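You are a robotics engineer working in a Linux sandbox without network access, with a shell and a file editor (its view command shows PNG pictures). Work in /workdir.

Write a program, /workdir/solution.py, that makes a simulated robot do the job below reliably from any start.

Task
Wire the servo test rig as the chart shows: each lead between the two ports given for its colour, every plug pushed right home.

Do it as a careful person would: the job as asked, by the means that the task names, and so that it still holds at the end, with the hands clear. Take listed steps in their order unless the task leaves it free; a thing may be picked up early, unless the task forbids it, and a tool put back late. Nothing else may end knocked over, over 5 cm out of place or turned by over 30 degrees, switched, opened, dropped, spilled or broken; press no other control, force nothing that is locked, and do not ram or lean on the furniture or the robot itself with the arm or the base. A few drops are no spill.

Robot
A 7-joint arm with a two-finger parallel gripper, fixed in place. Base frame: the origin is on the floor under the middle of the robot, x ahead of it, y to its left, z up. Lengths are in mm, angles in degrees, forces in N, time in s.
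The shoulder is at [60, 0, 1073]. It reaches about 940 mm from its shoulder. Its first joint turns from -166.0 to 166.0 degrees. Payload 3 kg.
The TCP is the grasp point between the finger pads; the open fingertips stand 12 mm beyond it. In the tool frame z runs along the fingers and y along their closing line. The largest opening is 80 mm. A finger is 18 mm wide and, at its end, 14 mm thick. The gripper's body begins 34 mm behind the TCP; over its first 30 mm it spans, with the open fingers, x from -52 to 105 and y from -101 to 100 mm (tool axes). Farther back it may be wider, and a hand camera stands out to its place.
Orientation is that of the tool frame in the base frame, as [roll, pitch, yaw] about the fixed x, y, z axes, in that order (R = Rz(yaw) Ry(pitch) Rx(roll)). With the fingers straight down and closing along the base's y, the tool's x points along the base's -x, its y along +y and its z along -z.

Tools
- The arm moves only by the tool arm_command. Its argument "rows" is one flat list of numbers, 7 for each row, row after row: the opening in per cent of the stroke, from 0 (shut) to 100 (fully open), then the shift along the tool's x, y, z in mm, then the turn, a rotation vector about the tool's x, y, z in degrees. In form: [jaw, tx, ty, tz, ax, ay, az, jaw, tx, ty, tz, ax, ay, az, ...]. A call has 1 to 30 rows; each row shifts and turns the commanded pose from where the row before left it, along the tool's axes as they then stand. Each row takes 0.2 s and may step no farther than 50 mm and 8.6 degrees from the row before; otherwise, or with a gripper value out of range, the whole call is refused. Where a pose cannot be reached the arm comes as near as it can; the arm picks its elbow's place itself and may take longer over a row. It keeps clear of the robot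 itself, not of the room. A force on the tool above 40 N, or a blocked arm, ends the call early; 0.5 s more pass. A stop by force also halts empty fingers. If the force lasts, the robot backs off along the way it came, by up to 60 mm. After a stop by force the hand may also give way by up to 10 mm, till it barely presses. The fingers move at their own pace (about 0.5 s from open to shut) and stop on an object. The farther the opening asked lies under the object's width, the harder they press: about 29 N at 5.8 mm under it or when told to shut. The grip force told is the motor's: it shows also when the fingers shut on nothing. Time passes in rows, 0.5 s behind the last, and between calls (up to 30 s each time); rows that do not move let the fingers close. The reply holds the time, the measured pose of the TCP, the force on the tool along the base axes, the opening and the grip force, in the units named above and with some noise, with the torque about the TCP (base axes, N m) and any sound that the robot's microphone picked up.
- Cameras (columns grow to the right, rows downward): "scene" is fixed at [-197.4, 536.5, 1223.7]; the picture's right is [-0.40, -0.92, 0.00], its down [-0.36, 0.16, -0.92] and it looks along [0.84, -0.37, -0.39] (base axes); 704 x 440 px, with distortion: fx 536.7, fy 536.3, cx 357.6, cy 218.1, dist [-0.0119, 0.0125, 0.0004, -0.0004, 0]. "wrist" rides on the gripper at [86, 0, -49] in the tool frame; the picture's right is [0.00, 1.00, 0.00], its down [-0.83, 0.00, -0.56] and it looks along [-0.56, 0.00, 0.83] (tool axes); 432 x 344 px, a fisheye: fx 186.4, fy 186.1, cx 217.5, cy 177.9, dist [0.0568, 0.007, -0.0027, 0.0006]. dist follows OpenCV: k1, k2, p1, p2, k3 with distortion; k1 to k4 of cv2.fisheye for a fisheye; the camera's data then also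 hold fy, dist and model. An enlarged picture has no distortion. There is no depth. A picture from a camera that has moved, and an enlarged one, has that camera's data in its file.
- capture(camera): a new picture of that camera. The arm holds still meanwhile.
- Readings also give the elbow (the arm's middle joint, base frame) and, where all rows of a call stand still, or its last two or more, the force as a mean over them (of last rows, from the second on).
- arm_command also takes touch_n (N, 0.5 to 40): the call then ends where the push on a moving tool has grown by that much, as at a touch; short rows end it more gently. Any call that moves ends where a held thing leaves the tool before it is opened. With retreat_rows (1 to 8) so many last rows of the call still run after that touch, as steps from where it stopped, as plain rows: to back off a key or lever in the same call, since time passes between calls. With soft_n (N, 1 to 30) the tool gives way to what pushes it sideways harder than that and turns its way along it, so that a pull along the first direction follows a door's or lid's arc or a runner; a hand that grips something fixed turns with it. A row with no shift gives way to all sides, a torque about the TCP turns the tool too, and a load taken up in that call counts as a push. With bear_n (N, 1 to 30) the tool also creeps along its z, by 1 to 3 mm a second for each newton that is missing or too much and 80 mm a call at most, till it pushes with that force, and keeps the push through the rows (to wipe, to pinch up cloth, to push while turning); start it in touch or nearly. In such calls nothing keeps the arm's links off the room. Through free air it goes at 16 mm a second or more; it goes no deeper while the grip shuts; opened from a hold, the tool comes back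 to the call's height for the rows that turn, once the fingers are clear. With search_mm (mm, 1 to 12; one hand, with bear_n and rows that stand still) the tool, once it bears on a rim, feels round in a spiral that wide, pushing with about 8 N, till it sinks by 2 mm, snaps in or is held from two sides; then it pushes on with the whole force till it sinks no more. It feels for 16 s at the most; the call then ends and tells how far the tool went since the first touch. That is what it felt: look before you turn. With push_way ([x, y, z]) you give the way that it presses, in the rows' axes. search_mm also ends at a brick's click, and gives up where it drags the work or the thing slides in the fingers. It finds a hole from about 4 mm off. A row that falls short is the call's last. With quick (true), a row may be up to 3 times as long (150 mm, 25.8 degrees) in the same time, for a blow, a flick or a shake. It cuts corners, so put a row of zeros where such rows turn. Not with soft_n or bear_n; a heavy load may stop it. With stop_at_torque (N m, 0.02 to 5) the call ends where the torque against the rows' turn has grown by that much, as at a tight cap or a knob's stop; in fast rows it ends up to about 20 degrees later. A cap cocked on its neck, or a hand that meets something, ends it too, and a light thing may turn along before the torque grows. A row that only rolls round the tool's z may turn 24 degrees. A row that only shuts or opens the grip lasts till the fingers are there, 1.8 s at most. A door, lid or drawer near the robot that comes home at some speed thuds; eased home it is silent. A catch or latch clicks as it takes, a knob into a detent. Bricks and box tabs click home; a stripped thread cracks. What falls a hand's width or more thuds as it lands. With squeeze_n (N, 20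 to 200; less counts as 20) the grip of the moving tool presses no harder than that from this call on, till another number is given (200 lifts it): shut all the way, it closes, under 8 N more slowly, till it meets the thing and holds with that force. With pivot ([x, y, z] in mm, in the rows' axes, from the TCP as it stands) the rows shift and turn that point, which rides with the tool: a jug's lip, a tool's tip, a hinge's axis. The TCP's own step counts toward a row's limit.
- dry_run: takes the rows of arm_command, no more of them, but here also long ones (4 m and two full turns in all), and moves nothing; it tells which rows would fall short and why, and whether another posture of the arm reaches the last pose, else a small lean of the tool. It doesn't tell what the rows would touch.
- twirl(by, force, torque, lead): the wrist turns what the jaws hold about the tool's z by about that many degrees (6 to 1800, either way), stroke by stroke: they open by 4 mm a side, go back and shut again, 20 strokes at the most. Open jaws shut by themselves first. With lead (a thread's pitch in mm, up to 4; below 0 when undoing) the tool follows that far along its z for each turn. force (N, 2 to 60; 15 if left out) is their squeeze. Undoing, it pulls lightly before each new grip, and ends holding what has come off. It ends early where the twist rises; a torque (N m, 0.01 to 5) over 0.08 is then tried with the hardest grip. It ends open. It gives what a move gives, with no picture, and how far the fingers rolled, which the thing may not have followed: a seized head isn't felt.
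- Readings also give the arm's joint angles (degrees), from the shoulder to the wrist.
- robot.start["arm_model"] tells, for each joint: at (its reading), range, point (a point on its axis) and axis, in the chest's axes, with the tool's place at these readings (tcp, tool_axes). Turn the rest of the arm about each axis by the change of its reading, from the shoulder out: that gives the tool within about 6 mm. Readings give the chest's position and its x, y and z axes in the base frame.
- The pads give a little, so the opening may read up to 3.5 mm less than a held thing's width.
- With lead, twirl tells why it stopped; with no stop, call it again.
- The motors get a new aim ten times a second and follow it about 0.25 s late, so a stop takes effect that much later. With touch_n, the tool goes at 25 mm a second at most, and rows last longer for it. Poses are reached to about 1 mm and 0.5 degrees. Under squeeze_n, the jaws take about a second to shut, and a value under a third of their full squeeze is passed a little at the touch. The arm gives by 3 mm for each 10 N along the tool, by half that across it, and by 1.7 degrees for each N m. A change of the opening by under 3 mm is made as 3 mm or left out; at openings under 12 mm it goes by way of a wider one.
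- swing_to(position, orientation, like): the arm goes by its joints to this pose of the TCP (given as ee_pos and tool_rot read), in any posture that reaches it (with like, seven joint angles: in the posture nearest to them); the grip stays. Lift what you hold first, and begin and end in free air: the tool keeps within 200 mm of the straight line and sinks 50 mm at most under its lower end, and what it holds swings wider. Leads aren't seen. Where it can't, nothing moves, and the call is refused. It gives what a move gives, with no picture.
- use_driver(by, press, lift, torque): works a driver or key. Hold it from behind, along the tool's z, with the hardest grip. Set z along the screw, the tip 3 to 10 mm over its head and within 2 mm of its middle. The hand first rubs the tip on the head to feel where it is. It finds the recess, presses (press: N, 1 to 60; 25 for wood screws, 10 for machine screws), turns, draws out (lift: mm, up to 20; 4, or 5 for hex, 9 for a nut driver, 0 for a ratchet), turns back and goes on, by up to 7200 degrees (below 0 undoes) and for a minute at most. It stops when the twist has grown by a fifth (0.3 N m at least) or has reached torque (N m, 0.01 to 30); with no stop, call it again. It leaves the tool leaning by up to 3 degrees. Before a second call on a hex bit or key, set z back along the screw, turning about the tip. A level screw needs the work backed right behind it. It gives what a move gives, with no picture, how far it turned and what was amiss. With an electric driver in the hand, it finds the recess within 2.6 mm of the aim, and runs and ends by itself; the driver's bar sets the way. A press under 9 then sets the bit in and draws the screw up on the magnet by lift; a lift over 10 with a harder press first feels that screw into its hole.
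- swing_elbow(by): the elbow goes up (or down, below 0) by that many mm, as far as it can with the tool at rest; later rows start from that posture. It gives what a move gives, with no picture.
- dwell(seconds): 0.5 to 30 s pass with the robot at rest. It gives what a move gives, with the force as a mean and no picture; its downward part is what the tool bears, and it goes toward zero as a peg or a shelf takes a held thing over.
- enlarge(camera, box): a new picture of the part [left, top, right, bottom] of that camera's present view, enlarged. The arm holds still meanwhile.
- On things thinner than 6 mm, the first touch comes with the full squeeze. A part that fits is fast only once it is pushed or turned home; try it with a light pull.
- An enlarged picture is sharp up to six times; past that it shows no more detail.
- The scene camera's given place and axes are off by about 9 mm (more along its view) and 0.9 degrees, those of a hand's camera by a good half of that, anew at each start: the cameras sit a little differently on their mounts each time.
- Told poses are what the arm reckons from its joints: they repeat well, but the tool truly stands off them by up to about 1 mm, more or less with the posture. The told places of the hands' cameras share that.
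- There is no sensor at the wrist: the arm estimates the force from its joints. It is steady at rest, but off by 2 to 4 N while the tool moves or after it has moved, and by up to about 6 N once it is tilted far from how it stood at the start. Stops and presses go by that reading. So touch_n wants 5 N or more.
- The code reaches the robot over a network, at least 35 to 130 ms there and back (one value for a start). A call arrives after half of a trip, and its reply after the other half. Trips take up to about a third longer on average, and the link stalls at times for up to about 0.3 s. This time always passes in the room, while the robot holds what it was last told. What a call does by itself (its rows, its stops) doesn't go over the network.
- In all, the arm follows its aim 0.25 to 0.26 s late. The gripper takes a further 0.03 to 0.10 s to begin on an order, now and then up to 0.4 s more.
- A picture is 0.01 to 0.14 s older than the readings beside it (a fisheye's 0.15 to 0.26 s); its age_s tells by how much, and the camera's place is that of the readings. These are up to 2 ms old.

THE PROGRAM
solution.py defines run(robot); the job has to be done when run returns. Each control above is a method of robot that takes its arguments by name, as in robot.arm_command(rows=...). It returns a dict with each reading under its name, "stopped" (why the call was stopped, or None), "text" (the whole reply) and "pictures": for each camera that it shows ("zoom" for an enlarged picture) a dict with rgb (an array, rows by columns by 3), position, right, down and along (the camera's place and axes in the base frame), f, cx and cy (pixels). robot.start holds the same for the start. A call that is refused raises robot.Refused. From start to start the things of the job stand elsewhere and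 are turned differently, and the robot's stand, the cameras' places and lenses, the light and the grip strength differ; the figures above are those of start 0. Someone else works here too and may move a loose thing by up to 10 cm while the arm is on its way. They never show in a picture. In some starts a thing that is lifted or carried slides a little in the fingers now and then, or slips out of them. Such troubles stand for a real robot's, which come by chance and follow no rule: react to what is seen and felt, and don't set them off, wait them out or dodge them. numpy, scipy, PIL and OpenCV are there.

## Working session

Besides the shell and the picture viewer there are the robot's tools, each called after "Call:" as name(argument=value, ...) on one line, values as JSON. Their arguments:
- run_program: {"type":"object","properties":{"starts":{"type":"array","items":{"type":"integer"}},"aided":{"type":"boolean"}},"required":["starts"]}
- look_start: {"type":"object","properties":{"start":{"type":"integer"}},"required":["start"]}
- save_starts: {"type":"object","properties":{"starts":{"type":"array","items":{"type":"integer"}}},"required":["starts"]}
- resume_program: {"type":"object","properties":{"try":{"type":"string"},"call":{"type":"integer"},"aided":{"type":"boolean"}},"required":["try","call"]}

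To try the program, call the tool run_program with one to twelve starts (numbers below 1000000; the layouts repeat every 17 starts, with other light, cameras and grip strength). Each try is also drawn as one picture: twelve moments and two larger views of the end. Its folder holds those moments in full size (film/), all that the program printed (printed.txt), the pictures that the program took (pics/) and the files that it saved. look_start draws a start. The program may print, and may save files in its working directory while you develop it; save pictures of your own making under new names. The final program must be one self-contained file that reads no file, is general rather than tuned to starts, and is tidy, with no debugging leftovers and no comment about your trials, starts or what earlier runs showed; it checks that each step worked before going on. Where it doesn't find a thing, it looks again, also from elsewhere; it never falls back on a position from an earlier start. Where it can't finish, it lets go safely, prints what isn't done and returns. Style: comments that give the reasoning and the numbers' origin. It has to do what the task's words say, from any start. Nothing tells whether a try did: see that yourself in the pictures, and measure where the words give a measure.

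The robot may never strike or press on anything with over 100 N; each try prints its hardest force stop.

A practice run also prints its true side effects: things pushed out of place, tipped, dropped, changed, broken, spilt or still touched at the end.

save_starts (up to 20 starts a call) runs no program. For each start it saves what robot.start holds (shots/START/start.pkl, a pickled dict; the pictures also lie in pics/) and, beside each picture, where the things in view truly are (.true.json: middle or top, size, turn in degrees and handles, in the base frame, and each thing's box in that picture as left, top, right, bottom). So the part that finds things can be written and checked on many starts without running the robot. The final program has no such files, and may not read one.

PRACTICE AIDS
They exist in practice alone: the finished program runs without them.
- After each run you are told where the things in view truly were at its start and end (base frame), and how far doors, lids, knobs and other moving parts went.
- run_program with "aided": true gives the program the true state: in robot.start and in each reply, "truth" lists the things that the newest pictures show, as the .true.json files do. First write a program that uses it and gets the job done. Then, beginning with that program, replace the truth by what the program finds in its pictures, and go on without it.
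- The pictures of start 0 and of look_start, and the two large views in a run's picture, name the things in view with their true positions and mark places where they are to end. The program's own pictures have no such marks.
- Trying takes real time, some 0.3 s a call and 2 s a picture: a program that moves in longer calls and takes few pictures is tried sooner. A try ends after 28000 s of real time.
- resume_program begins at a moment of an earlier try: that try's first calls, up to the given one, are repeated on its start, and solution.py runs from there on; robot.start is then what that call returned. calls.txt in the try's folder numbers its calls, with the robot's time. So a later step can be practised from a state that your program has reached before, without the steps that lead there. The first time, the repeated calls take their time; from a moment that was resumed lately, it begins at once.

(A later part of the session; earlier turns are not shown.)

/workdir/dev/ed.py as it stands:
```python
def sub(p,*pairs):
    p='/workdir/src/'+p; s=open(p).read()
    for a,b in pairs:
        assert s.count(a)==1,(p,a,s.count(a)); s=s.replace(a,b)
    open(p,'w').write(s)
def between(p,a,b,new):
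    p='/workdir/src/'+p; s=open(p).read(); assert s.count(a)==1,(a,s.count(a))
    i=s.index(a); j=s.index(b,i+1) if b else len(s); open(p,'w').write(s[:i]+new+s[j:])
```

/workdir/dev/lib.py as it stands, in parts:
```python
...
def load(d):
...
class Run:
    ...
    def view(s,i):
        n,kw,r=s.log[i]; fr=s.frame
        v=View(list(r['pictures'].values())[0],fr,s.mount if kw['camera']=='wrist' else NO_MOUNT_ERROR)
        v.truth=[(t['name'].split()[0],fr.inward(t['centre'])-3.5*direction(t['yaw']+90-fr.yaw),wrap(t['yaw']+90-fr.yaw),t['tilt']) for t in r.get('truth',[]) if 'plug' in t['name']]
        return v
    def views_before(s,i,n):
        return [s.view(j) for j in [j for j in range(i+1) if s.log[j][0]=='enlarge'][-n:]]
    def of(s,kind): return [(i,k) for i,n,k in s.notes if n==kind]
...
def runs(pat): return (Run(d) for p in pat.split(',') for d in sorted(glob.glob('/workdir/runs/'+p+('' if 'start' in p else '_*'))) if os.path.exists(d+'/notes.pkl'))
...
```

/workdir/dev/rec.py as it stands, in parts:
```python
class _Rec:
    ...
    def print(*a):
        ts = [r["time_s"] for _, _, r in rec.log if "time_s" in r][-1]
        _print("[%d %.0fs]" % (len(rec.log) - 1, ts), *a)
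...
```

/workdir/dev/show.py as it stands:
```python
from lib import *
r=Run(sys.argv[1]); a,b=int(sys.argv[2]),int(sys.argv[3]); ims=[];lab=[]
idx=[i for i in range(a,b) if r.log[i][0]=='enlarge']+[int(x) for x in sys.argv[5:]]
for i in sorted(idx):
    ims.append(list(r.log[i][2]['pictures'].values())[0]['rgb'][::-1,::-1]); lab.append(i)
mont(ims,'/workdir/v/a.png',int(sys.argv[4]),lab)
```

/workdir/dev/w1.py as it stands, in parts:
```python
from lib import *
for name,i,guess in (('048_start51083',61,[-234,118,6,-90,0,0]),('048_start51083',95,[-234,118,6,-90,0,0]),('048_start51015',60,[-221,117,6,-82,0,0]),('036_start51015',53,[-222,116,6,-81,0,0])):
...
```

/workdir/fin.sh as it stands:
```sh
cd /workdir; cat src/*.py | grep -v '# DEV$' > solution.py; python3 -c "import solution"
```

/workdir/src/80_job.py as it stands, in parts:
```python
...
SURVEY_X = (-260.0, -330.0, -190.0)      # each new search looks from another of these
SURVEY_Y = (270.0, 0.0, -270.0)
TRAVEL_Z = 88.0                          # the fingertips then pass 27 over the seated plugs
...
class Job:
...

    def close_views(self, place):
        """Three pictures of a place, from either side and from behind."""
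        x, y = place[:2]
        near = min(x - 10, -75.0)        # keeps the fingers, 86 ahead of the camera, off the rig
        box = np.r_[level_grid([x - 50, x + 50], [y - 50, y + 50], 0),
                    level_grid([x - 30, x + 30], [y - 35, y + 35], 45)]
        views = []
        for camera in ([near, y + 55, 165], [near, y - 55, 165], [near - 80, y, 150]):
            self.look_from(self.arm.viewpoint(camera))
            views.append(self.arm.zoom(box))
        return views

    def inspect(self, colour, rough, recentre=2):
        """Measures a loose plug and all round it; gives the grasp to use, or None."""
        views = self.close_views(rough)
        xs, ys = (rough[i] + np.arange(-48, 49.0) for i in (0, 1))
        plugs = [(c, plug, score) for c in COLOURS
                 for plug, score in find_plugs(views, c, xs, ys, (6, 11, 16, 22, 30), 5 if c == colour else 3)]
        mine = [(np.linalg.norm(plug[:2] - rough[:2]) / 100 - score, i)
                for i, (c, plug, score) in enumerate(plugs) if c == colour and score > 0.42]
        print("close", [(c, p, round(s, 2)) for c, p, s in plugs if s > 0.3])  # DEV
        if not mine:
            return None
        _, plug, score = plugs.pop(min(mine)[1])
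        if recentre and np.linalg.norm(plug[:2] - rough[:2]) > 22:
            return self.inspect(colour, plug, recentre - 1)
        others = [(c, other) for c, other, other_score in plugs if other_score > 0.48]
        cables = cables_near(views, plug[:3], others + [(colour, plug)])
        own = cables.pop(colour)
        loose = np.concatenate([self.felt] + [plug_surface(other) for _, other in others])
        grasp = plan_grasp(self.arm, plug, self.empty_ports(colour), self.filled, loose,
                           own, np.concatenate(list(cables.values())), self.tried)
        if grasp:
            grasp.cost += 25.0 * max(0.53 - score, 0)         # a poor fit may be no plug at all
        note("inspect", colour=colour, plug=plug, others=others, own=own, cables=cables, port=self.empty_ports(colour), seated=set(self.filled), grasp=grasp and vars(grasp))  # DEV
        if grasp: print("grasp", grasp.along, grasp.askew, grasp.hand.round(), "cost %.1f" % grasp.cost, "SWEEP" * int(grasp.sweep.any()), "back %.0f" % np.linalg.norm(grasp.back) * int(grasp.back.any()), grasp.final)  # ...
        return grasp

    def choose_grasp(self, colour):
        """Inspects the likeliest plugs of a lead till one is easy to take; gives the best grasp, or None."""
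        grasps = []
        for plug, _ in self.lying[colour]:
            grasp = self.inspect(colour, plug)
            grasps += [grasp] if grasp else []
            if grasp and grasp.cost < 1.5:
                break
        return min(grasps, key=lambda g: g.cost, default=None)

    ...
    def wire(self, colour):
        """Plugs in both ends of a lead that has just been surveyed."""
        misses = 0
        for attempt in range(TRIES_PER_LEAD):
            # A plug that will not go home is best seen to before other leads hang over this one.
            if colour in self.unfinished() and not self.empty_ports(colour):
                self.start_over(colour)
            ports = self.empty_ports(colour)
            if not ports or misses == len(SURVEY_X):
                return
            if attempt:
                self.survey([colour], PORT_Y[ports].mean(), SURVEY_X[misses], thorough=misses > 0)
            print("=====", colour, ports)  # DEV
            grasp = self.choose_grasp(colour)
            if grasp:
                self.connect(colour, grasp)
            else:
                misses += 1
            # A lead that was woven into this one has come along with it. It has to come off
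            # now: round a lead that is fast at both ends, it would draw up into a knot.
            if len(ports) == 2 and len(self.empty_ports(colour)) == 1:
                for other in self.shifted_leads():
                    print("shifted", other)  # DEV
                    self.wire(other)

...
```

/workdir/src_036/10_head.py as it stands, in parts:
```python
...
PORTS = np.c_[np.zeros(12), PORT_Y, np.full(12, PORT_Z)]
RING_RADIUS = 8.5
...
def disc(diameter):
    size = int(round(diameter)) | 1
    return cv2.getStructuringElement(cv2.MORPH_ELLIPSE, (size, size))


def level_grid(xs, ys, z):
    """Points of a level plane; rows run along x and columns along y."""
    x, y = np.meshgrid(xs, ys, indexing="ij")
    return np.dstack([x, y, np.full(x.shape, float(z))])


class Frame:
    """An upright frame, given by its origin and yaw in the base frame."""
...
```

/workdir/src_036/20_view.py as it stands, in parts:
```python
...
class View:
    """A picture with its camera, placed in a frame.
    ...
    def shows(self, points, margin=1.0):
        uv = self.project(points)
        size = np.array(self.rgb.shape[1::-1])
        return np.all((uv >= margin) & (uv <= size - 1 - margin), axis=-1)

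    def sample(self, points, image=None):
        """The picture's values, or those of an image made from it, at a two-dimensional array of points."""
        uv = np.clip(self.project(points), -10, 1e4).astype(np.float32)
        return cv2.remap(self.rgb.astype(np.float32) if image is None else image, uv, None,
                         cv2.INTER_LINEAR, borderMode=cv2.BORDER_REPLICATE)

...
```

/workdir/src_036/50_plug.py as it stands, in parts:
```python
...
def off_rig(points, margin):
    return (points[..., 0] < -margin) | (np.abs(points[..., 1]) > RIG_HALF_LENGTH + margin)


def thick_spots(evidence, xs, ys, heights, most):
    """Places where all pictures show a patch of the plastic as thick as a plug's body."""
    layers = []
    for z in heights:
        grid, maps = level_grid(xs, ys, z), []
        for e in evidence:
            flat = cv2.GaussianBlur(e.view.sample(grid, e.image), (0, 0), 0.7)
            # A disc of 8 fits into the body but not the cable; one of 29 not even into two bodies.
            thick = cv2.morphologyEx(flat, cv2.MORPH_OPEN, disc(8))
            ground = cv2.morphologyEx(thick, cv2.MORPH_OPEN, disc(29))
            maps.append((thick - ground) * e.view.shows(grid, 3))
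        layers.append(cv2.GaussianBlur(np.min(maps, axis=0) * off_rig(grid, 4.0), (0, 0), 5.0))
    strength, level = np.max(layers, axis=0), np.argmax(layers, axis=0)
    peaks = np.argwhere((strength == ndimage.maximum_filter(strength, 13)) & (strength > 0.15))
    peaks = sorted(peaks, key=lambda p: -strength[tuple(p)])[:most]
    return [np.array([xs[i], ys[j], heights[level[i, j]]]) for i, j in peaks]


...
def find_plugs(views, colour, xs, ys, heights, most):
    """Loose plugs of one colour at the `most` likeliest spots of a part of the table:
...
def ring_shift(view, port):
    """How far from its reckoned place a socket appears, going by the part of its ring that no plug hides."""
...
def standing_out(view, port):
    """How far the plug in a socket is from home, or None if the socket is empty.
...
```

View /workdir/v/a.png

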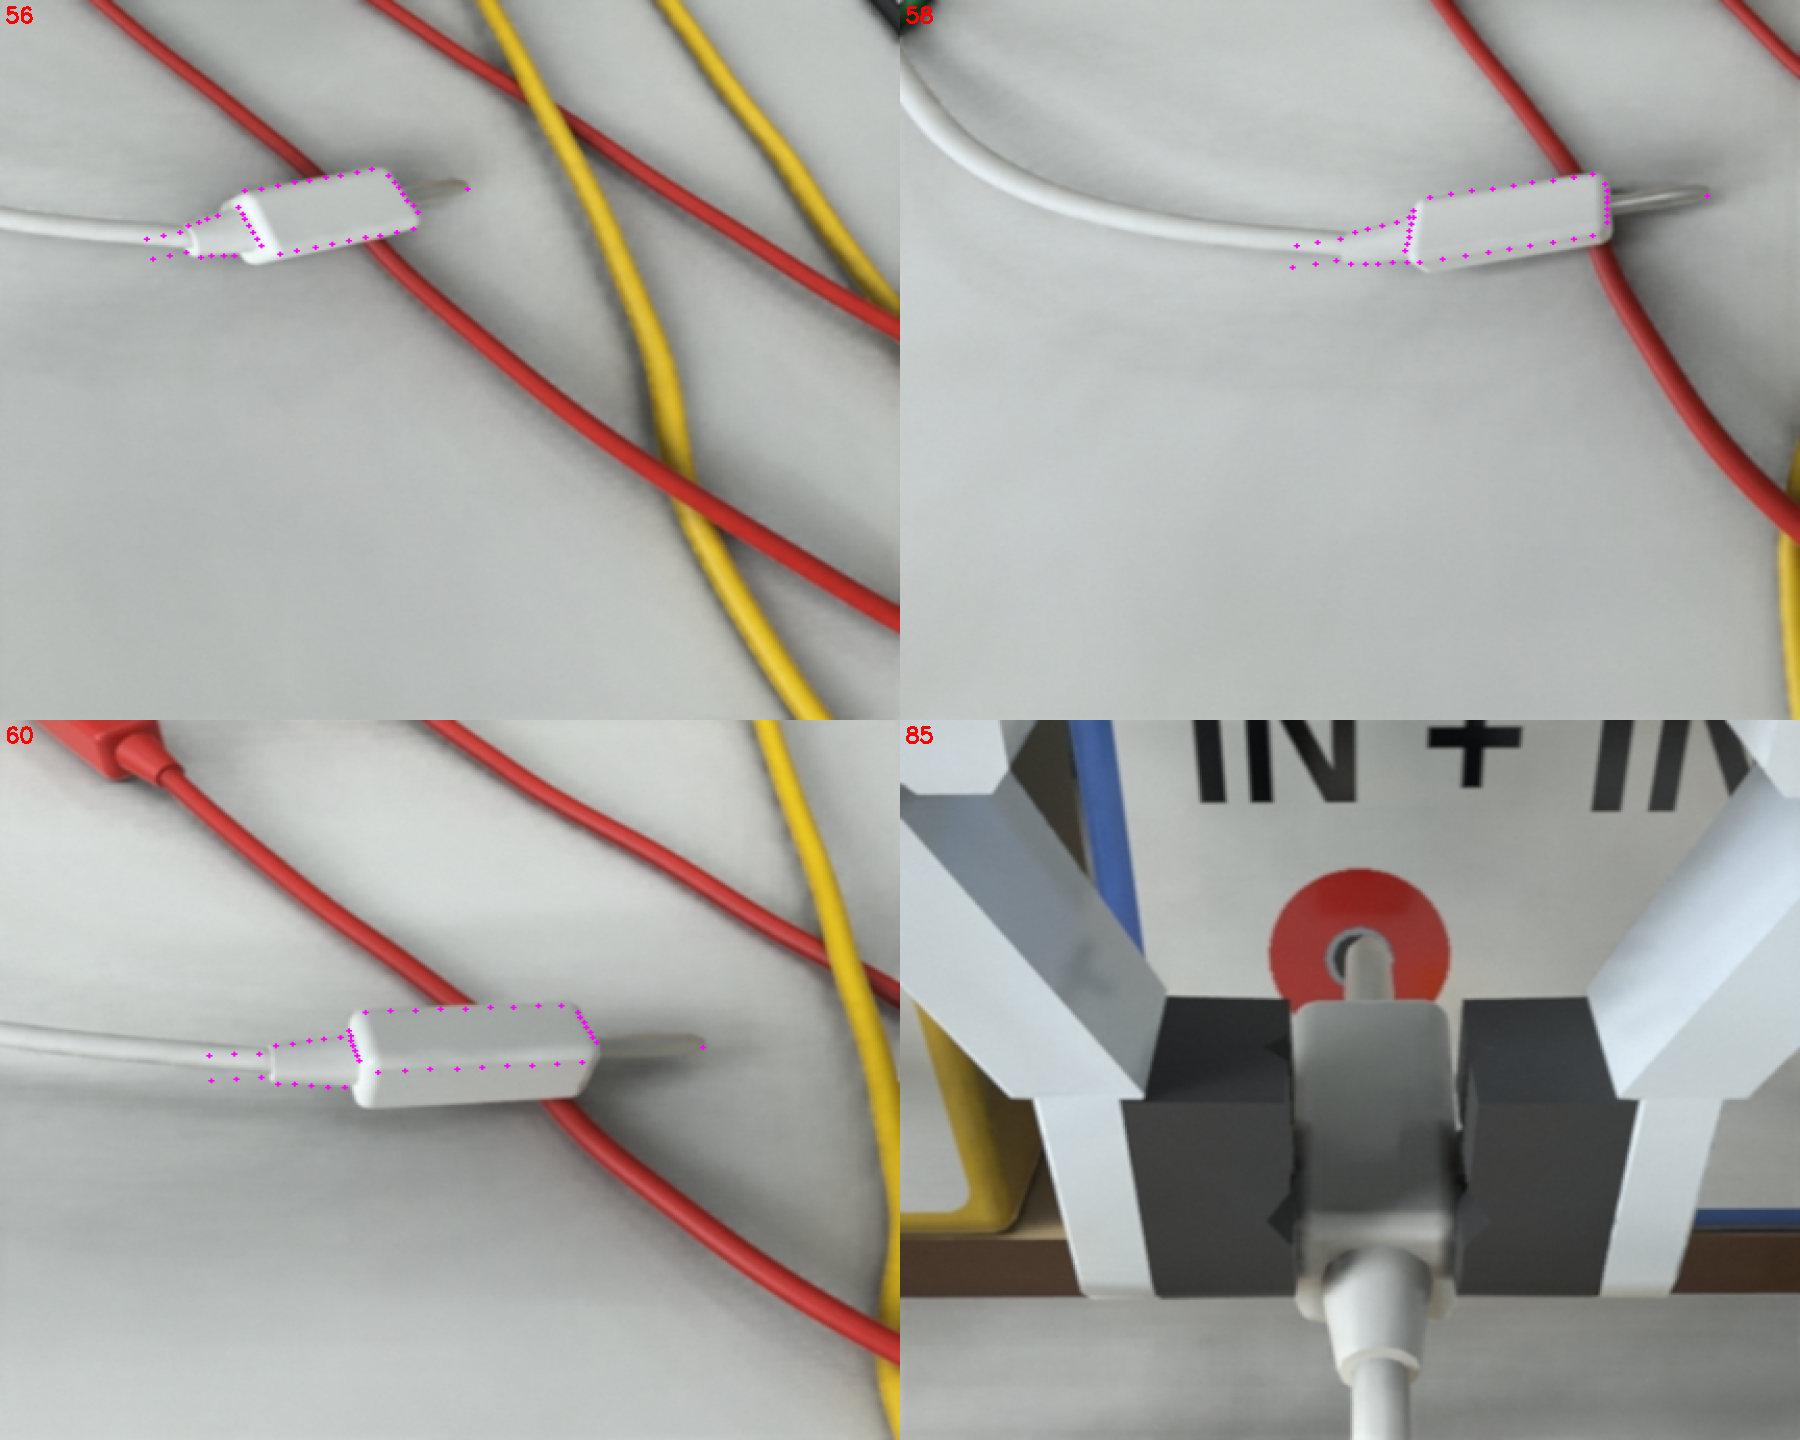

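```bash
cd /workdir/dev && cat > w3.py <<'E'
from lib import *
import re
from numpy import array
out=[]
for d in sorted(glob.glob('/workdir/runs/*')):
    if not os.path.exists(d+'/notes.pkl') or int(d.split('/')[-1][:3])<14: continue
    jobs=[];sv={};cur=None
    for l in open(d+'/printed.txt'):
        m=re.match(r'\[(\d+) (\d+)s\] survey (\w+) (\[.*\])',l)
        if m:
            try: sv[m[3]]=eval(m[4])
            except Exception: pass
        m=re.match(r'\[(\d+) (\d+)s\] ===== (white|black) ',l)
        if m and sv.get(m[3]): cur=(m[3],sv[m[3]][0])
        m=re.match(r'\[(\d+) (\d+)s\] close',l)
        if m and cur: jobs.append((int(m[1]),)+cur); cur=None
    if not jobs: continue
    r=Run(d)
    for i,c,(p,s) in jobs:
        idx=[j for j in range(i+1) if r.log[j][0]=='enlarge'][-3:]
        out.append((r.name,i,c,p,s,[list(r.log[j][2]['pictures'].values())[0] for j in idx],r.frame.origin,r.frame.yaw,r.mount))
pickle.dump(out,open('/tmp/wb.pkl','wb')); print(len(out),sum(o[2]=='white' for o in out))
E
time python3 w3.py
cat > w4.py <<'E'
from lib import *
cv2.setNumThreads(1)
def spots(how):
    def thick_spots(evidence, xs, ys, heights, most):
        layers = []
        for z in heights:
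            grid, maps = level_grid(xs, ys, z), []
            for e in evidence:
                flat = cv2.GaussianBlur(e.view.sample(grid, e.image), (0, 0), 0.7)
                thick = cv2.morphologyEx(flat, cv2.MORPH_OPEN, disc(8))
                ground = cv2.morphologyEx(thick, cv2.MORPH_OPEN, disc(29))
                maps.append((thick - ground) * e.view.shows(grid, 3))
            layers.append(cv2.GaussianBlur(how(np.array(maps)) * off_rig(grid, 4.0), (0, 0), 5.0))
        strength, level = np.max(layers, axis=0), np.argmax(layers, axis=0)
        peaks = np.argwhere((strength == ndimage.maximum_filter(strength, 13)) & (strength > 0.15))
        peaks = sorted(peaks, key=lambda p: -strength[tuple(p)])[:most]
        return [np.array([xs[i], ys[j], heights[level[i, j]]]) for i, j in peaks]
    return thick_spots
for name,i,c,p,s,pics,o,y,m in pickle.load(open('/tmp/wb.pkl','rb')):
    if c!=sys.argv[1]: continue
    vs=[View(x,Frame(o,y),m) for x in pics]; xs,ys=(p[k]+np.arange(-48,49.) for k in (0,1)); res=[]
    for how in (lambda m:m.min(0),lambda m:np.median(m,axis=0),lambda m:np.quantile(m,.25,axis=0)):
        thick_spots=spots(how)
        f=[(np.linalg.norm(q[:2]-p[:2])/100-t,k,q,t) for k,(q,t) in enumerate(find_plugs(vs,c,xs,ys,(6,11,16,22,30),5))]
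        res.append(min(f)[2:] if f else (np.zeros(6),0))
    print(name,i,s,[round(t,2) for q,t in res],[round(q[2]) for q,t in res],[round(np.linalg.norm(q[:2]-p[:2])) for q,t in res],flush=True)
E
sed -i 's/^from lib import \*/exec(open("lib.py").read())/' w4.py
export OMP_NUM_THREADS=1; (timeout 500 python3 w4.py white > /tmp/w.txt & timeout 500 python3 w4.py black > /tmp/b.txt; wait); wc -l /tmp/w.txt /tmp/b.txt
```

```text
238 127
  127 /tmp/w.txt
  111 /tmp/b.txt
  238 total
real	0m9.405s
user	0m2.168s
sys	0m2.581s
```

```bash
cd /workdir/dev && python3 - <<'E'
import re,numpy as np
for f in ('/tmp/w.txt','/tmp/b.txt'):
    S=[]
    for l in open(f):
        a=[eval(x) for x in re.findall(r'\[[^\]]*\]',l)]; S.append(a[0])
        if np.ptp(a[0])>0.04 or min(a[0])<0.5: print(l.strip())
    S=np.array(S); print(f,S.mean(0),(S<0.42).sum(0))
E
```

```text
015/19 187 0.74 [0, 0.16, 0.16] [0, 6, 6] [301, 22, 22]
015/19 597 0.73 [0.32, 0.32, 0.32] [31, 31, 31] [17, 17, 17]
015/20 239 0.69 [0.46, 0.47, 0.45] [6, 6, 6] [2, 2, 1]
015/27 187 0.6 [0.23, 0.24, 0.35] [18, 19, 38] [14, 14, 50]
015/32 478 0.73 [0.23, 0.24, 0.24] [5, 5, 5] [12, 10, 10]
015/32 613 0.73 [0.25, 0.25, 0.25] [6, 6, 6] [3, 3, 3]
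015/32 750 0.72 [0.24, 0.24, 0.24] [5, 5, 5] [7, 7, 7]
016/31 197 0.72 [0.49, 0.51, 0.47] [13, 14, 13] [1, 1, 1]
029/3053 107 0.76 [0.49, 0.5, 0.49] [6, 6, 6] [0, 0, 0]
029/3064 404 0.54 [0.22, 0.25, 0.26] [22, 6, 7] [12, 31, 19]
029/3064 436 0.5 [0.31, 0.34, 0.34] [8, 33, 33] [26, 26, 26]
036/51015 53 0.69 [0.45, 0.45, 0.45] [13, 13, 13] [3, 3, 3]
036/51016 27 0.84 [0.61, 0.52, 0.61] [6, 6, 6] [2, 1, 2]
048/51015 60 0.69 [0.44, 0.44, 0.44] [13, 13, 13] [3, 3, 3]
048/51015 108 0.7 [0.51, 0.51, 0.43] [15, 14, 13] [2, 2, 2]
048/51083 61 0.69 [0.28, 0.5, 0.5] [15, 7, 7] [6, 1, 1]
048/51083 95 0.77 [0.32, 0.49, 0.49] [13, 7, 7] [2, 1, 1]
048/51083 127 0.78 [0.25, 0.52, 0.52] [21, 7, 7] [6, 1, 1]
048/51083 694 0.54 [0.23, 0.23, 0.23] [6, 6, 6] [17, 16, 16]
048/51083 728 0.58 [0.23, 0.23, 0.23] [8, 8, 8] [3, 3, 3]
048/51083 760 0.59 [0.24, 0.24, 0.24] [5, 5, 5] [20, 20, 20]
048/51083 833 0.66 [0.5, 0.5, 0.49] [9, 9, 9] [0, 0, 0]
048/51083 1300 0.7 [0.49, 0.49, 0.49] [6, 6, 6] [1, 1, 1]
/tmp/w.txt [0.56629921 0.57299213 0.57362205] [14 11 11]
015/24 286 0.68 [0.45, 0.45, 0.46] [7, 7, 7] [0, 0, 1]
015/24 383 0.66 [0.34, 0.46, 0.34] [32, 8, 32] [7, 1, 7]
015/24 426 0.64 [0.46, 0.46, 0.46] [7, 7, 7] [1, 1, 1]
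016/41 245 0.71 [0.49, 0.59, 0.59] [7, 7, 7] [0, 18, 18]
036/51013 282 0.69 [0.53, 0.5, 0.43] [12, 13, 7] [1, 1, 1]
036/51041 300 0.63 [0.46, 0.45, 0.46] [7, 7, 7] [1, 1, 1]
/tmp/b.txt [0.65846847 0.65990991 0.65864865] [1 0 1]
```

```bash
cd /workdir/dev && python3 show.py 048_start51083 679 685 2 714 717 2>&1 | tail -3; sed -n 679,690p ../runs/048_start51083/calls.txt; sed -n 713,722p ../runs/048_start51083/calls.txt
```

```text
    ims.append(list(r.log[i][2]['pictures'].values())[0]['rgb'][::-1,::-1]); lab.append(i)
               ~~~~~~~~~~~~~~~~~~~~~~~~~~~~~~~~~~~~~~^^^
IndexError: list index out of range
679 1728.9 s arm_command
680 1729.0 s enlarge
681 1731.8 s arm_command
682 1731.9 s enlarge
683 1735.9 s arm_command
684 1736.0 s enlarge
685 1741.1 s arm_command
686 1742.0 s swing_to
687 1743.6 s arm_command
688 1743.7 s enlarge
689 1747.8 s arm_command
690 1747.9 s enlarge
713 1785.4 s arm_command
714 1785.5 s enlarge
715 1788.3 s arm_command
716 1788.4 s enlarge
717 1792.4 s arm_command
718 1792.5 s enlarge
719 1797.6 s arm_command
720 1798.4 s swing_to
721 1800.0 s arm_command
722 1800.1 s enlarge
```

```bash
cd /workdir/dev && python3 show.py 048_start51083 0 0 2 680 714 && python3 -c "
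import cv2; a=cv2.imread('/workdir/v/a.png'); print(a.shape)"
```

```text
(720, 1800, 3)
```

View /workdir/v/a.png

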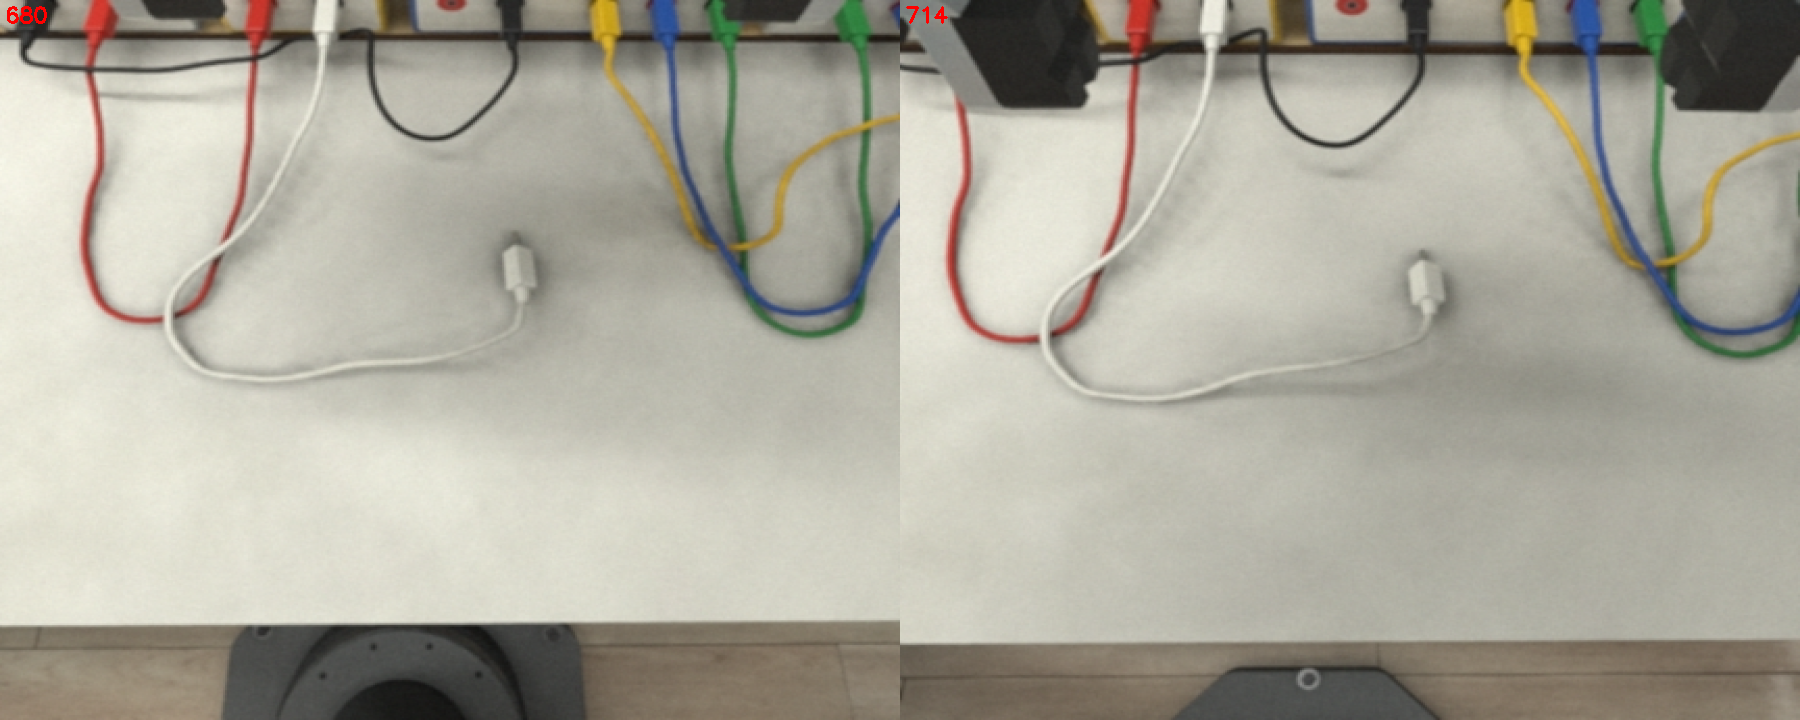

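```bash
cd /workdir/dev && cat > o1.py <<'E'
from lib import *
out=[]
for d in sorted(glob.glob('/workdir/runs/*')):
    if not os.path.exists(d+'/notes.pkl') or int(d.split('/')[-1][:3])<15: continue
    r=Run(d)
    for i,k in r.of('seated'):
        j=max(j for j in range(i+1) if r.log[j][0]=='enlarge')
        if k['out'] is None or int(d.split('/')[-1][:3])>=29 and (j%2==0 or k['out']>1.5):
            out.append((r.name,j,k['port'],k['out'],list(r.log[j][2]['pictures'].values())[0],r.frame.origin,r.frame.yaw,r.mount))
pickle.dump(out,open('/tmp/seat.pkl','wb')); print(len(out),sum(o[3] is None for o in out))
E
python3 o1.py
cat > o2.py <<'E'
from lib import *
cv2.setNumThreads(1)
for name,j,port,o0,pic,o,y,m in pickle.load(open('/tmp/seat.pkl','rb'))[int(sys.argv[1])::2]:
    v=View(pic,Frame(o,y),m); out=standing_out(v,port); sh=ring_shift(v,port)
    angles=np.radians(np.arange(55,126,5)); spokes=np.c_[np.zeros(len(angles)),np.cos(angles),np.sin(angles)]
    blue=np.log(cv2.GaussianBlur(v.rgb[...,2].astype(np.float32),(0,0),2.0)+20); res=[]
    for sgn in (1,-1):
        a,b=(v.sample(PORTS[port]+sh+(RING_RADIUS+s)*spokes*[1,1,sgn],blue) for s in (-0.8,0.8)); res.append(round(float(np.median(b-a)),2))
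    print(name,j,port,out,round(standing_out.score,2),*res,flush=True)
E
export OMP_NUM_THREADS=1; (timeout 500 python3 o2.py 0 > /tmp/o0.txt & timeout 500 python3 o2.py 1 > /tmp/o1.txt; wait); cat /tmp/o0.txt /tmp/o1.txt | sort -k5 -n | head -50; cat /tmp/o0.txt /tmp/o1.txt | wc -l
```

```text
409 28
0Traceback (most recent call last):
  File "/workdir/dev/o2.py", line 8, in <module>
    a,b=(v.sample(PORTS[port]+sh+(RING_RADIUS+s)*spokes*[1,1,sgn],blue) for s in (-0.8,0.8)); res.append(round(float(np.median(b-a)),2))
    ^^^
  File "/workdir/dev/o2.py", line 8, in <genexpr>
    a,b=(v.sample(PORTS[port]+sh+(RING_RADIUS+s)*spokes*[1,1,sgn],blue) for s in (-0.8,0.8)); res.append(round(float(np.median(b-a)),2))
         ~~~~~~~~^^^^^^^^^^^^^^^^^^^^^^^^^^^^^^^^^^^^^^^^^^^^^^^^^^^^^^
  File "/workdir/src/20_view.py", line 44, in sample
    return cv2.remap(self.rgb.astype(np.float32) if image is None else image, uv, None,
           ~~~~~~~~~^^^^^^^^^^^^^^^^^^^^^^^^^^^^^^^^^^^^^^^^^^^^^^^^^^^^^^^^^^^^^^^^^^^
                     cv2.INTER_LINEAR, borderMode=cv2.BORDER_REPLICATE)
                     ^^^^^^^^^^^^^^^^^^^^^^^^^^^^^^^^^^^^^^^^^^^^^^^^^^
cv2.error: OpenCV(4.12.0) /io/opencv/modules/imgproc/src/imgwarp.cpp:1821: error: (-215:Assertion failed) ((map1.type() == CV_32FC2 || map1.type() == CV_16SC2) && map2.empty()) || (map1.type() == CV_32FC1 && map2.type() == CV_32FC1) in function 'remap'

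Traceback (most recent call last):
  File "/workdir/dev/o2.py", line 8, in <module>
    a,b=(v.sample(PORTS[port]+sh+(RING_RADIUS+s)*spokes*[1,1,sgn],blue) for s in (-0.8,0.8)); res.append(round(float(np.median(b-a)),2))
    ^^^
  File "/workdir/dev/o2.py", line 8, in <genexpr>
    a,b=(v.sample(PORTS[port]+sh+(RING_RADIUS+s)*spokes*[1,1,sgn],blue) for s in (-0.8,0.8)); res.append(round(float(np.median(b-a)),2))
         ~~~~~~~~^^^^^^^^^^^^^^^^^^^^^^^^^^^^^^^^^^^^^^^^^^^^^^^^^^^^^^
  File "/workdir/src/20_view.py", line 44, in sample
    return cv2.remap(self.rgb.astype(np.float32) if image is None else image, uv, None,
           ~~~~~~~~~^^^^^^^^^^^^^^^^^^^^^^^^^^^^^^^^^^^^^^^^^^^^^^^^^^^^^^^^^^^^^^^^^^^
cv2.error: OpenCV(4.12.0) /io/opencv/modules/imgproc/src/imgwarp.cpp:1821: error: (-215:Assertion failed) ((map1.type() == CV_32FC2 || map1.type() == CV_16SC2) && map2.empty()) || (map1.type() == CV_32FC1 && map2.type() == CV_32FC1) in function 'remap'
```

```bash
cd /workdir/dev && sed -n 36,50p ../src/20_view.py && grep -n "def ring_shift" -A10 ../src/50_plug.py && cat > o2.py <<'E'
from lib import *
cv2.setNumThreads(1)
for name,j,port,o0,pic,o,y,m in pickle.load(open('/tmp/seat.pkl','rb'))[int(sys.argv[1])::2]:
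    v=View(pic,Frame(o,y),m); out=standing_out(v,port); sh=ring_shift(v,port)
    angles=np.radians(np.arange(55,126,5)); spokes=np.c_[np.zeros(len(angles)),np.cos(angles),np.sin(angles)][None]
    blue=np.log(cv2.GaussianBlur(v.rgb[...,2].astype(np.float32),(0,0),2.0)+20); res=[]
    for sgn in (1,-1):
        a,b=(v.sample(PORTS[port]+sh+(RING_RADIUS+s)*spokes*[1,1,sgn],blue) for s in (-0.8,0.8)); res.append(round(float(np.median(b-a)),2))
    print(name,j,port,out,round(standing_out.score,2),*res,*sh[1:].round(1),flush=True)
E
export OMP_NUM_THREADS=1; (timeout 500 python3 o2.py 0 > /tmp/o0.txt & timeout 500 python3 o2.py 1 > /tmp/o1.txt; wait); cat /tmp/o0.txt /tmp/o1.txt | sort -k5 -n | head -48; cat /tmp/o0.txt /tmp/o1.txt | wc -l
```

```text
    def shows(self, points, margin=1.0):
        uv = self.project(points)
        size = np.array(self.rgb.shape[1::-1])
        return np.all((uv >= margin) & (uv <= size - 1 - margin), axis=-1)

    def sample(self, points, image=None):
        """The picture's values, or those of an image made from it, at a two-dimensional array of points."""
        uv = np.clip(self.project(points), -10, 1e4).astype(np.float32)
        return cv2.remap(self.rgb.astype(np.float32) if image is None else image, uv, None,
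                         cv2.INTER_LINEAR, borderMode=cv2.BORDER_REPLICATE)

    def white(self):
        """The picture's colour cast: table, panels and walls are all near grey."""
        rgb = self.rgb[::3, ::3].reshape(-1, 3).astype(float)
        top = rgb.max(1)
225:def ring_shift(view, port):
226-    """How far from its reckoned place a socket appears, going by the part of its ring that no plug hides."""
227-    angles = np.radians(np.arange(165, 376, 5))
228-    spokes = np.c_[np.zeros(len(angles)), np.cos(angles), np.sin(angles)]
229-    span = np.arange(-3, 3.1, 0.15)
230-    shifts = level_grid(span, span, 0)[..., [2, 0, 1]].reshape(-1, 1, 3)
231-    blue = np.log(cv2.GaussianBlur(view.rgb[..., 2].astype(np.float32), (0, 0), 2.0) + 20)
232-    inside, outside = (view.sample(PORTS[port] + shifts + (RING_RADIUS + side) * spokes, blue) for side in (-0.3, 0.3))
233-    return shifts[np.tanh((outside - inside) / 0.5).mean(1).argmax(), 0]
234-
235-
015/24 581 5 None 0.26 0.86 1.04 -0.3 0.1
036/51015 1872 2 None 0.26 0.98 1.04 -0.3 0.1
036/51015 2107 11 None 0.26 1.12 1.12 -0.0 0.3
036/51015 616 11 None 0.26 1.05 1.18 -0.5 1.0
036/51015 913 11 None 0.26 1.16 1.13 -0.0 -0.0
036/51015 1270 11 None 0.27 1.12 1.15 -0.2 0.1
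036/51015 1908 11 None 0.27 1.16 1.11 -0.3 -0.2
015/19 518 3 None 0.28 0.66 1.02 -0.3 0.4
036/51015 1870 1 None 0.28 0.95 0.94 -0.0 0.1
036/51015 1260 6 None 0.29 1.09 1.28 -0.2 0.4
036/51015 2231 6 None 0.3 1.03 1.22 -0.3 0.1
048/51083 559 4 None 0.3 0.72 0.85 -0.2 -0.2
015/19 657 4 None 0.31 0.76 0.96 -0.3 0.1
029/3118 155 3 None 0.31 0.87 0.9 -0.2 -0.2
036/51015 1898 6 None 0.31 1.08 1.13 -0.2 -0.0
048/51083 1089 0 None 0.31 0.65 0.93 0.1 0.6
015/28 515 11 None 0.32 1.06 1.11 -0.0 0.3
015/32 538 4 None 0.32 1.02 1.24 -0.5 0.4
015/32 673 4 None 0.32 1.02 1.21 -0.2 0.1
048/51083 788 4 None 0.32 0.72 0.89 -0.0 0.1
016/45 473 11 None 0.33 1.15 1.21 -0.2 -0.2
015/32 401 3 None 0.34 1.16 1.29 -0.2 0.7
036/51015 1216 2 None 0.34 0.94 1.06 -0.2 0.1
036/51015 697 6 None 0.35 1.28 1.05 -0.2 0.1
048/51083 1091 1 None 0.47 0.55 1.33 0.1 0.4
048/51083 880 2 None 0.51 -0.7 0.01 -3.0 -3.0
036/51015 957 6 None 0.53 1.62 1.32 -0.0 0.4
048/51083 981 1 None 0.53 0.66 1.26 -0.3 0.1
048/51015 490 4 0.5 0.7 1.02 0.01 -0.3 0.1
036/51015 1202 1 3.25 0.71 1.53 -0.0 -0.0 -0.0
048/51083 1314 4 0.75 0.71 0.8 0.01 -0.0 0.1
036/51015 1196 1 3.0 0.72 1.55 -0.0 -0.3 -0.2
036/51015 1208 1 2.75 0.72 1.59 -0.0 -0.2 -0.0
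036/51015 1214 1 3.25 0.72 1.56 0.0 -0.2 0.3
036/51015 1258 5 1.25 0.72 1.78 -0.0 -0.2 0.4
029/3064 484 4 8.5 0.73 1.19 0.0 0.1 -0.3
036/51012 118 4 0.75 0.73 0.78 0.01 0.7 -0.6
036/51015 1238 4 2.0 0.73 1.02 0.01 -0.0 -0.2
036/51015 1250 4 2.0 0.73 1.02 0.01 -0.3 -0.3
036/51015 1324 4 1.75 0.73 1.02 0.0 -0.0 -0.6
048/51083 1324 4 0.5 0.73 0.78 0.01 -0.0 -0.0
036/51012 378 5 -0.25 0.74 1.48 -0.01 0.7 -0.0
036/51015 1244 4 2.0 0.74 1.03 -0.0 -0.3 -0.3
036/51015 1256 4 2.0 0.74 1.03 0.0 -0.3 -0.0
036/51015 1330 4 1.75 0.74 1.05 -0.0 -0.2 -0.2
036/51015 1894 4 1.0 0.74 1.0 0.01 -0.0 -0.2
048/51083 780 0 0.75 0.74 1.57 -0.0 -0.0 -0.0
048/51083 790 5 0.0 0.74 1.63 -0.01 -0.2 -0.5
409
```

```bash
cd /workdir/dev && cat /tmp/o0.txt /tmp/o1.txt > /tmp/old.txt && python3 - <<'E'
from ed import *
sub('50_plug.py',('np.arange(165, 376, 5)','np.arange(-35, 216, 5)'))
E
export OMP_NUM_THREADS=1; (timeout 500 python3 o2.py 0 > /tmp/o0.txt & timeout 500 python3 o2.py 1 > /tmp/o1.txt; wait); cat /tmp/o0.txt /tmp/o1.txt > /tmp/new.txt; python3 - <<'E'
import numpy as np
o=[l.split() for l in open('/tmp/old.txt')]; n=[l.split() for l in open('/tmp/new.txt')]
A=[]
for a,b in zip(o,n):
    if (a[3]=='None')!=(b[3]=='None') or (a[3]!='None' and abs(float(a[3])-float(b[3]))>0.6): print(' '.join(a),'|',' '.join(b[3:]))
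    if a[3]!='None' and b[3]!='None' and a[0] not in('036/51015','048/51083') and float(a[3])<2.2: A.append([float(a[3]),float(b[3]),float(a[8]),float(b[8])])
A=np.array(A); print(len(A),A.mean(0),A.std(0),np.quantile(A,[.02,.5,.95,.99,1],axis=0))
print('empty max',max(float(b[4]) for b in n if b[3]=='None'),'filled min',min(float(b[4]) for b in n if b[3]!='None'))
E
```

```text
036/51012 268 5 0.75 0.79 1.52 0.01 0.6 -0.3 | 0.0 0.79 1.53 0.0 0.7 -0.3
036/51015 1284 1 3.75 0.78 1.54 0.0 -0.5 0.4 | 2.75 0.78 1.6 0.0 -0.5 0.1
036/51023 380 3 1.0 0.79 1.03 0.02 -0.2 -0.6 | 0.25 0.79 1.02 0.02 -0.2 -0.8
036/51024 58 9 0.25 0.85 1.43 -0.0 -0.2 -0.3 | 1.0 0.85 1.43 -0.0 -0.2 -0.2
048/51083 619 3 2.5 0.79 0.72 0.02 -0.2 -1.1 | 3.25 0.79 1.03 0.02 -0.0 -0.5
048/51083 874 3 1.0 0.76 0.43 0.02 -0.0 -1.1 | 3.0 0.78 0.96 0.01 -0.0 -0.0
048/51083 882 3 2.5 0.78 0.82 0.0 -0.3 -0.5 | 3.25 0.79 0.9 -0.01 -0.2 -0.0
048/51083 900 3 2.0 0.79 0.45 0.03 -0.5 -1.1 | 3.25 0.8 0.86 0.02 -0.2 -0.0
048/51083 1140 3 2.5 0.8 0.65 -0.0 -0.2 -0.9 | 3.25 0.81 0.84 -0.01 -0.0 -0.2
029/3064 508 7 0.0 0.85 1.0 0.01 -0.0 -0.0 | 0.75 0.85 1.02 0.01 -0.0 0.1
036/51015 1202 1 3.25 0.71 1.53 -0.0 -0.0 -0.0 | 2.5 0.71 1.59 -0.0 -0.0 -0.3
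036/51015 1218 3 3.0 0.8 1.04 0.01 -0.0 0.3 | 2.25 0.79 1.11 0.01 -0.0 -0.2
036/51015 1874 3 3.25 0.8 0.87 0.01 -0.0 0.6 | 2.5 0.79 1.21 0.01 -0.0 -0.0
048/51083 847 3 6.0 0.79 0.04 0.01 -0.3 2.7 | 2.75 0.74 1.03 0.02 -0.2 -0.2
048/51083 880 2 None 0.51 -0.7 0.01 -3.0 -3.0 | 0.5 0.74 1.47 -0.0 -0.0 -0.2
243 [ 0.65020576  0.61522634 -0.17942387 -0.21481481] [0.30356245 0.30445027 0.41868459 0.36484771] [[ 0.   -0.25 -1.2  -1.2 ]
 [ 0.75  0.75  0.   -0.2 ]
 [ 1.    1.    0.3   0.3 ]
 [ 1.25  1.25  0.4   0.4 ]
 [ 1.75  1.5   0.9   0.6 ]]
empty max 0.53 filled min 0.7
```

```bash
cd /workdir/dev && cat > w5.py <<'E'
from lib import *
cv2.setNumThreads(1)
for r in runs(sys.argv[1]):
    for i,k in r.of('inspect')[:16]:
        if k['colour'] in('white','black'): continue
        vs=r.views_before(i,3); p=k['plug']; xs,ys=(p[j]+np.arange(-48,49.) for j in (0,1))
        f=[(np.linalg.norm(q[:2]-p[:2])/100-t,j,q,t) for j,(q,t) in enumerate(find_plugs(vs,k['colour'],xs,ys,(6,11,16,22,30),5))]
        q,t=min(f)[2:] if f else (np.zeros(6),0)
        print(r.name,i,k['colour'],round(t,2),*(q-p).round(1),sum(x[3]>.42 for x in f),flush=True)
E
export OMP_NUM_THREADS=1
(timeout 280 python3 w5.py 029,048 > /tmp/a0.txt & timeout 280 python3 w5.py 036 > /tmp/a1.txt; wait)
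python3 - <<'E'
from ed import *
sub('50_plug.py',('np.min(maps, axis=0) * off_rig','np.median(maps, axis=0) * off_rig'),
('''    """Places where all pictures show a patch of the plastic as thick as a plug's body."""''',
'''    """Places where most pictures show a patch of the plastic as thick as a plug's body.
    One may disagree: in the hand's shadow, white plastic is no brighter than the table."""'''))
sub('80_job.py',
('''    def close_views(self, place):
        """Three pictures of a place, from either side and from behind."""''',
'''    def close_views(self, place, aside):
        """Three pictures of a place: from either side, and from behind it and so far `aside`."""'''),
('[near - 80, y, 150]','[near - 80, y + aside, 150]'),
('def inspect(self, colour, rough, recentre=2):','def inspect(self, colour, rough, aside, recentre=2):'),
('self.close_views(rough)','self.close_views(rough, aside)'),
('self.inspect(colour, plug, recentre - 1)','self.inspect(colour, plug, aside, recentre - 1)'),
('def choose_grasp(self, colour):','def choose_grasp(self, colour, aside):'),
('grasp = self.inspect(colour, plug)\n','grasp = self.inspect(colour, plug, aside)\n'),
('self.choose_grasp(colour)','self.choose_grasp(colour, CLOSE_ASIDE[misses])'),
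('''SURVEY_Y = (270.0''','''CLOSE_ASIDE = (0.0, 60.0, -60.0)         # and so for close pictures, which moves the hand's shadow
SURVEY_Y = (270.0'''))
E
(timeout 280 python3 w5.py 029,048 > /tmp/b0.txt & timeout 280 python3 w5.py 036 > /tmp/b1.txt; wait)
cat /tmp/a0.txt /tmp/a1.txt > /tmp/a.txt; cat /tmp/b0.txt /tmp/b1.txt > /tmp/b.txt; python3 - <<'E'
import numpy as np
a=[l.split() for l in open('/tmp/a.txt')]; b=[l.split() for l in open('/tmp/b.txt')]; print(len(a),len(b))
for x,y in zip(a,b):
    if abs(float(x[3])-float(y[3]))>0.04 or x[-1]!=y[-1]: print(' '.join(x),'|',' '.join(y[3:]))
print(np.mean([float(x[3]) for x in a]),np.mean([float(x[3]) for x in b]))
E
```

```text
196 196
029/3102 314 yellow 0.74 0.0 0.0 -0.0 0.0 -0.2 -0.1 1 | 0.74 0.0 -0.0 -0.0 -0.0 -0.1 -0.1 2
048/51015 242 yellow 0.82 -0.0 0.0 0.0 0.0 0.1 0.2 3 | 0.82 -0.0 0.0 0.0 0.0 0.2 -0.0 2
048/51015 266 yellow 0.82 -0.0 -0.0 0.0 -0.0 -0.0 -0.0 2 | 0.82 -0.0 -0.0 0.0 0.0 -0.0 -0.0 3
036/51015 351 yellow 0.44 0.0 -0.2 -0.2 -0.2 -0.8 1.0 1 | 0.42 -2.8 22.2 1.2 -162.4 1.0 6.6 0
0.7714285714285717 0.7712755102040817
```

```bash
cd /workdir && sh fin.sh && awk 'length>120' solution.py; grep -n "DEV\|note(\|dev_" solution.py; cp solution.py final_049.py; rm -rf src_049; cp -r src src_049; python3 -c "print(60010%17)"
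```

```text
0
```

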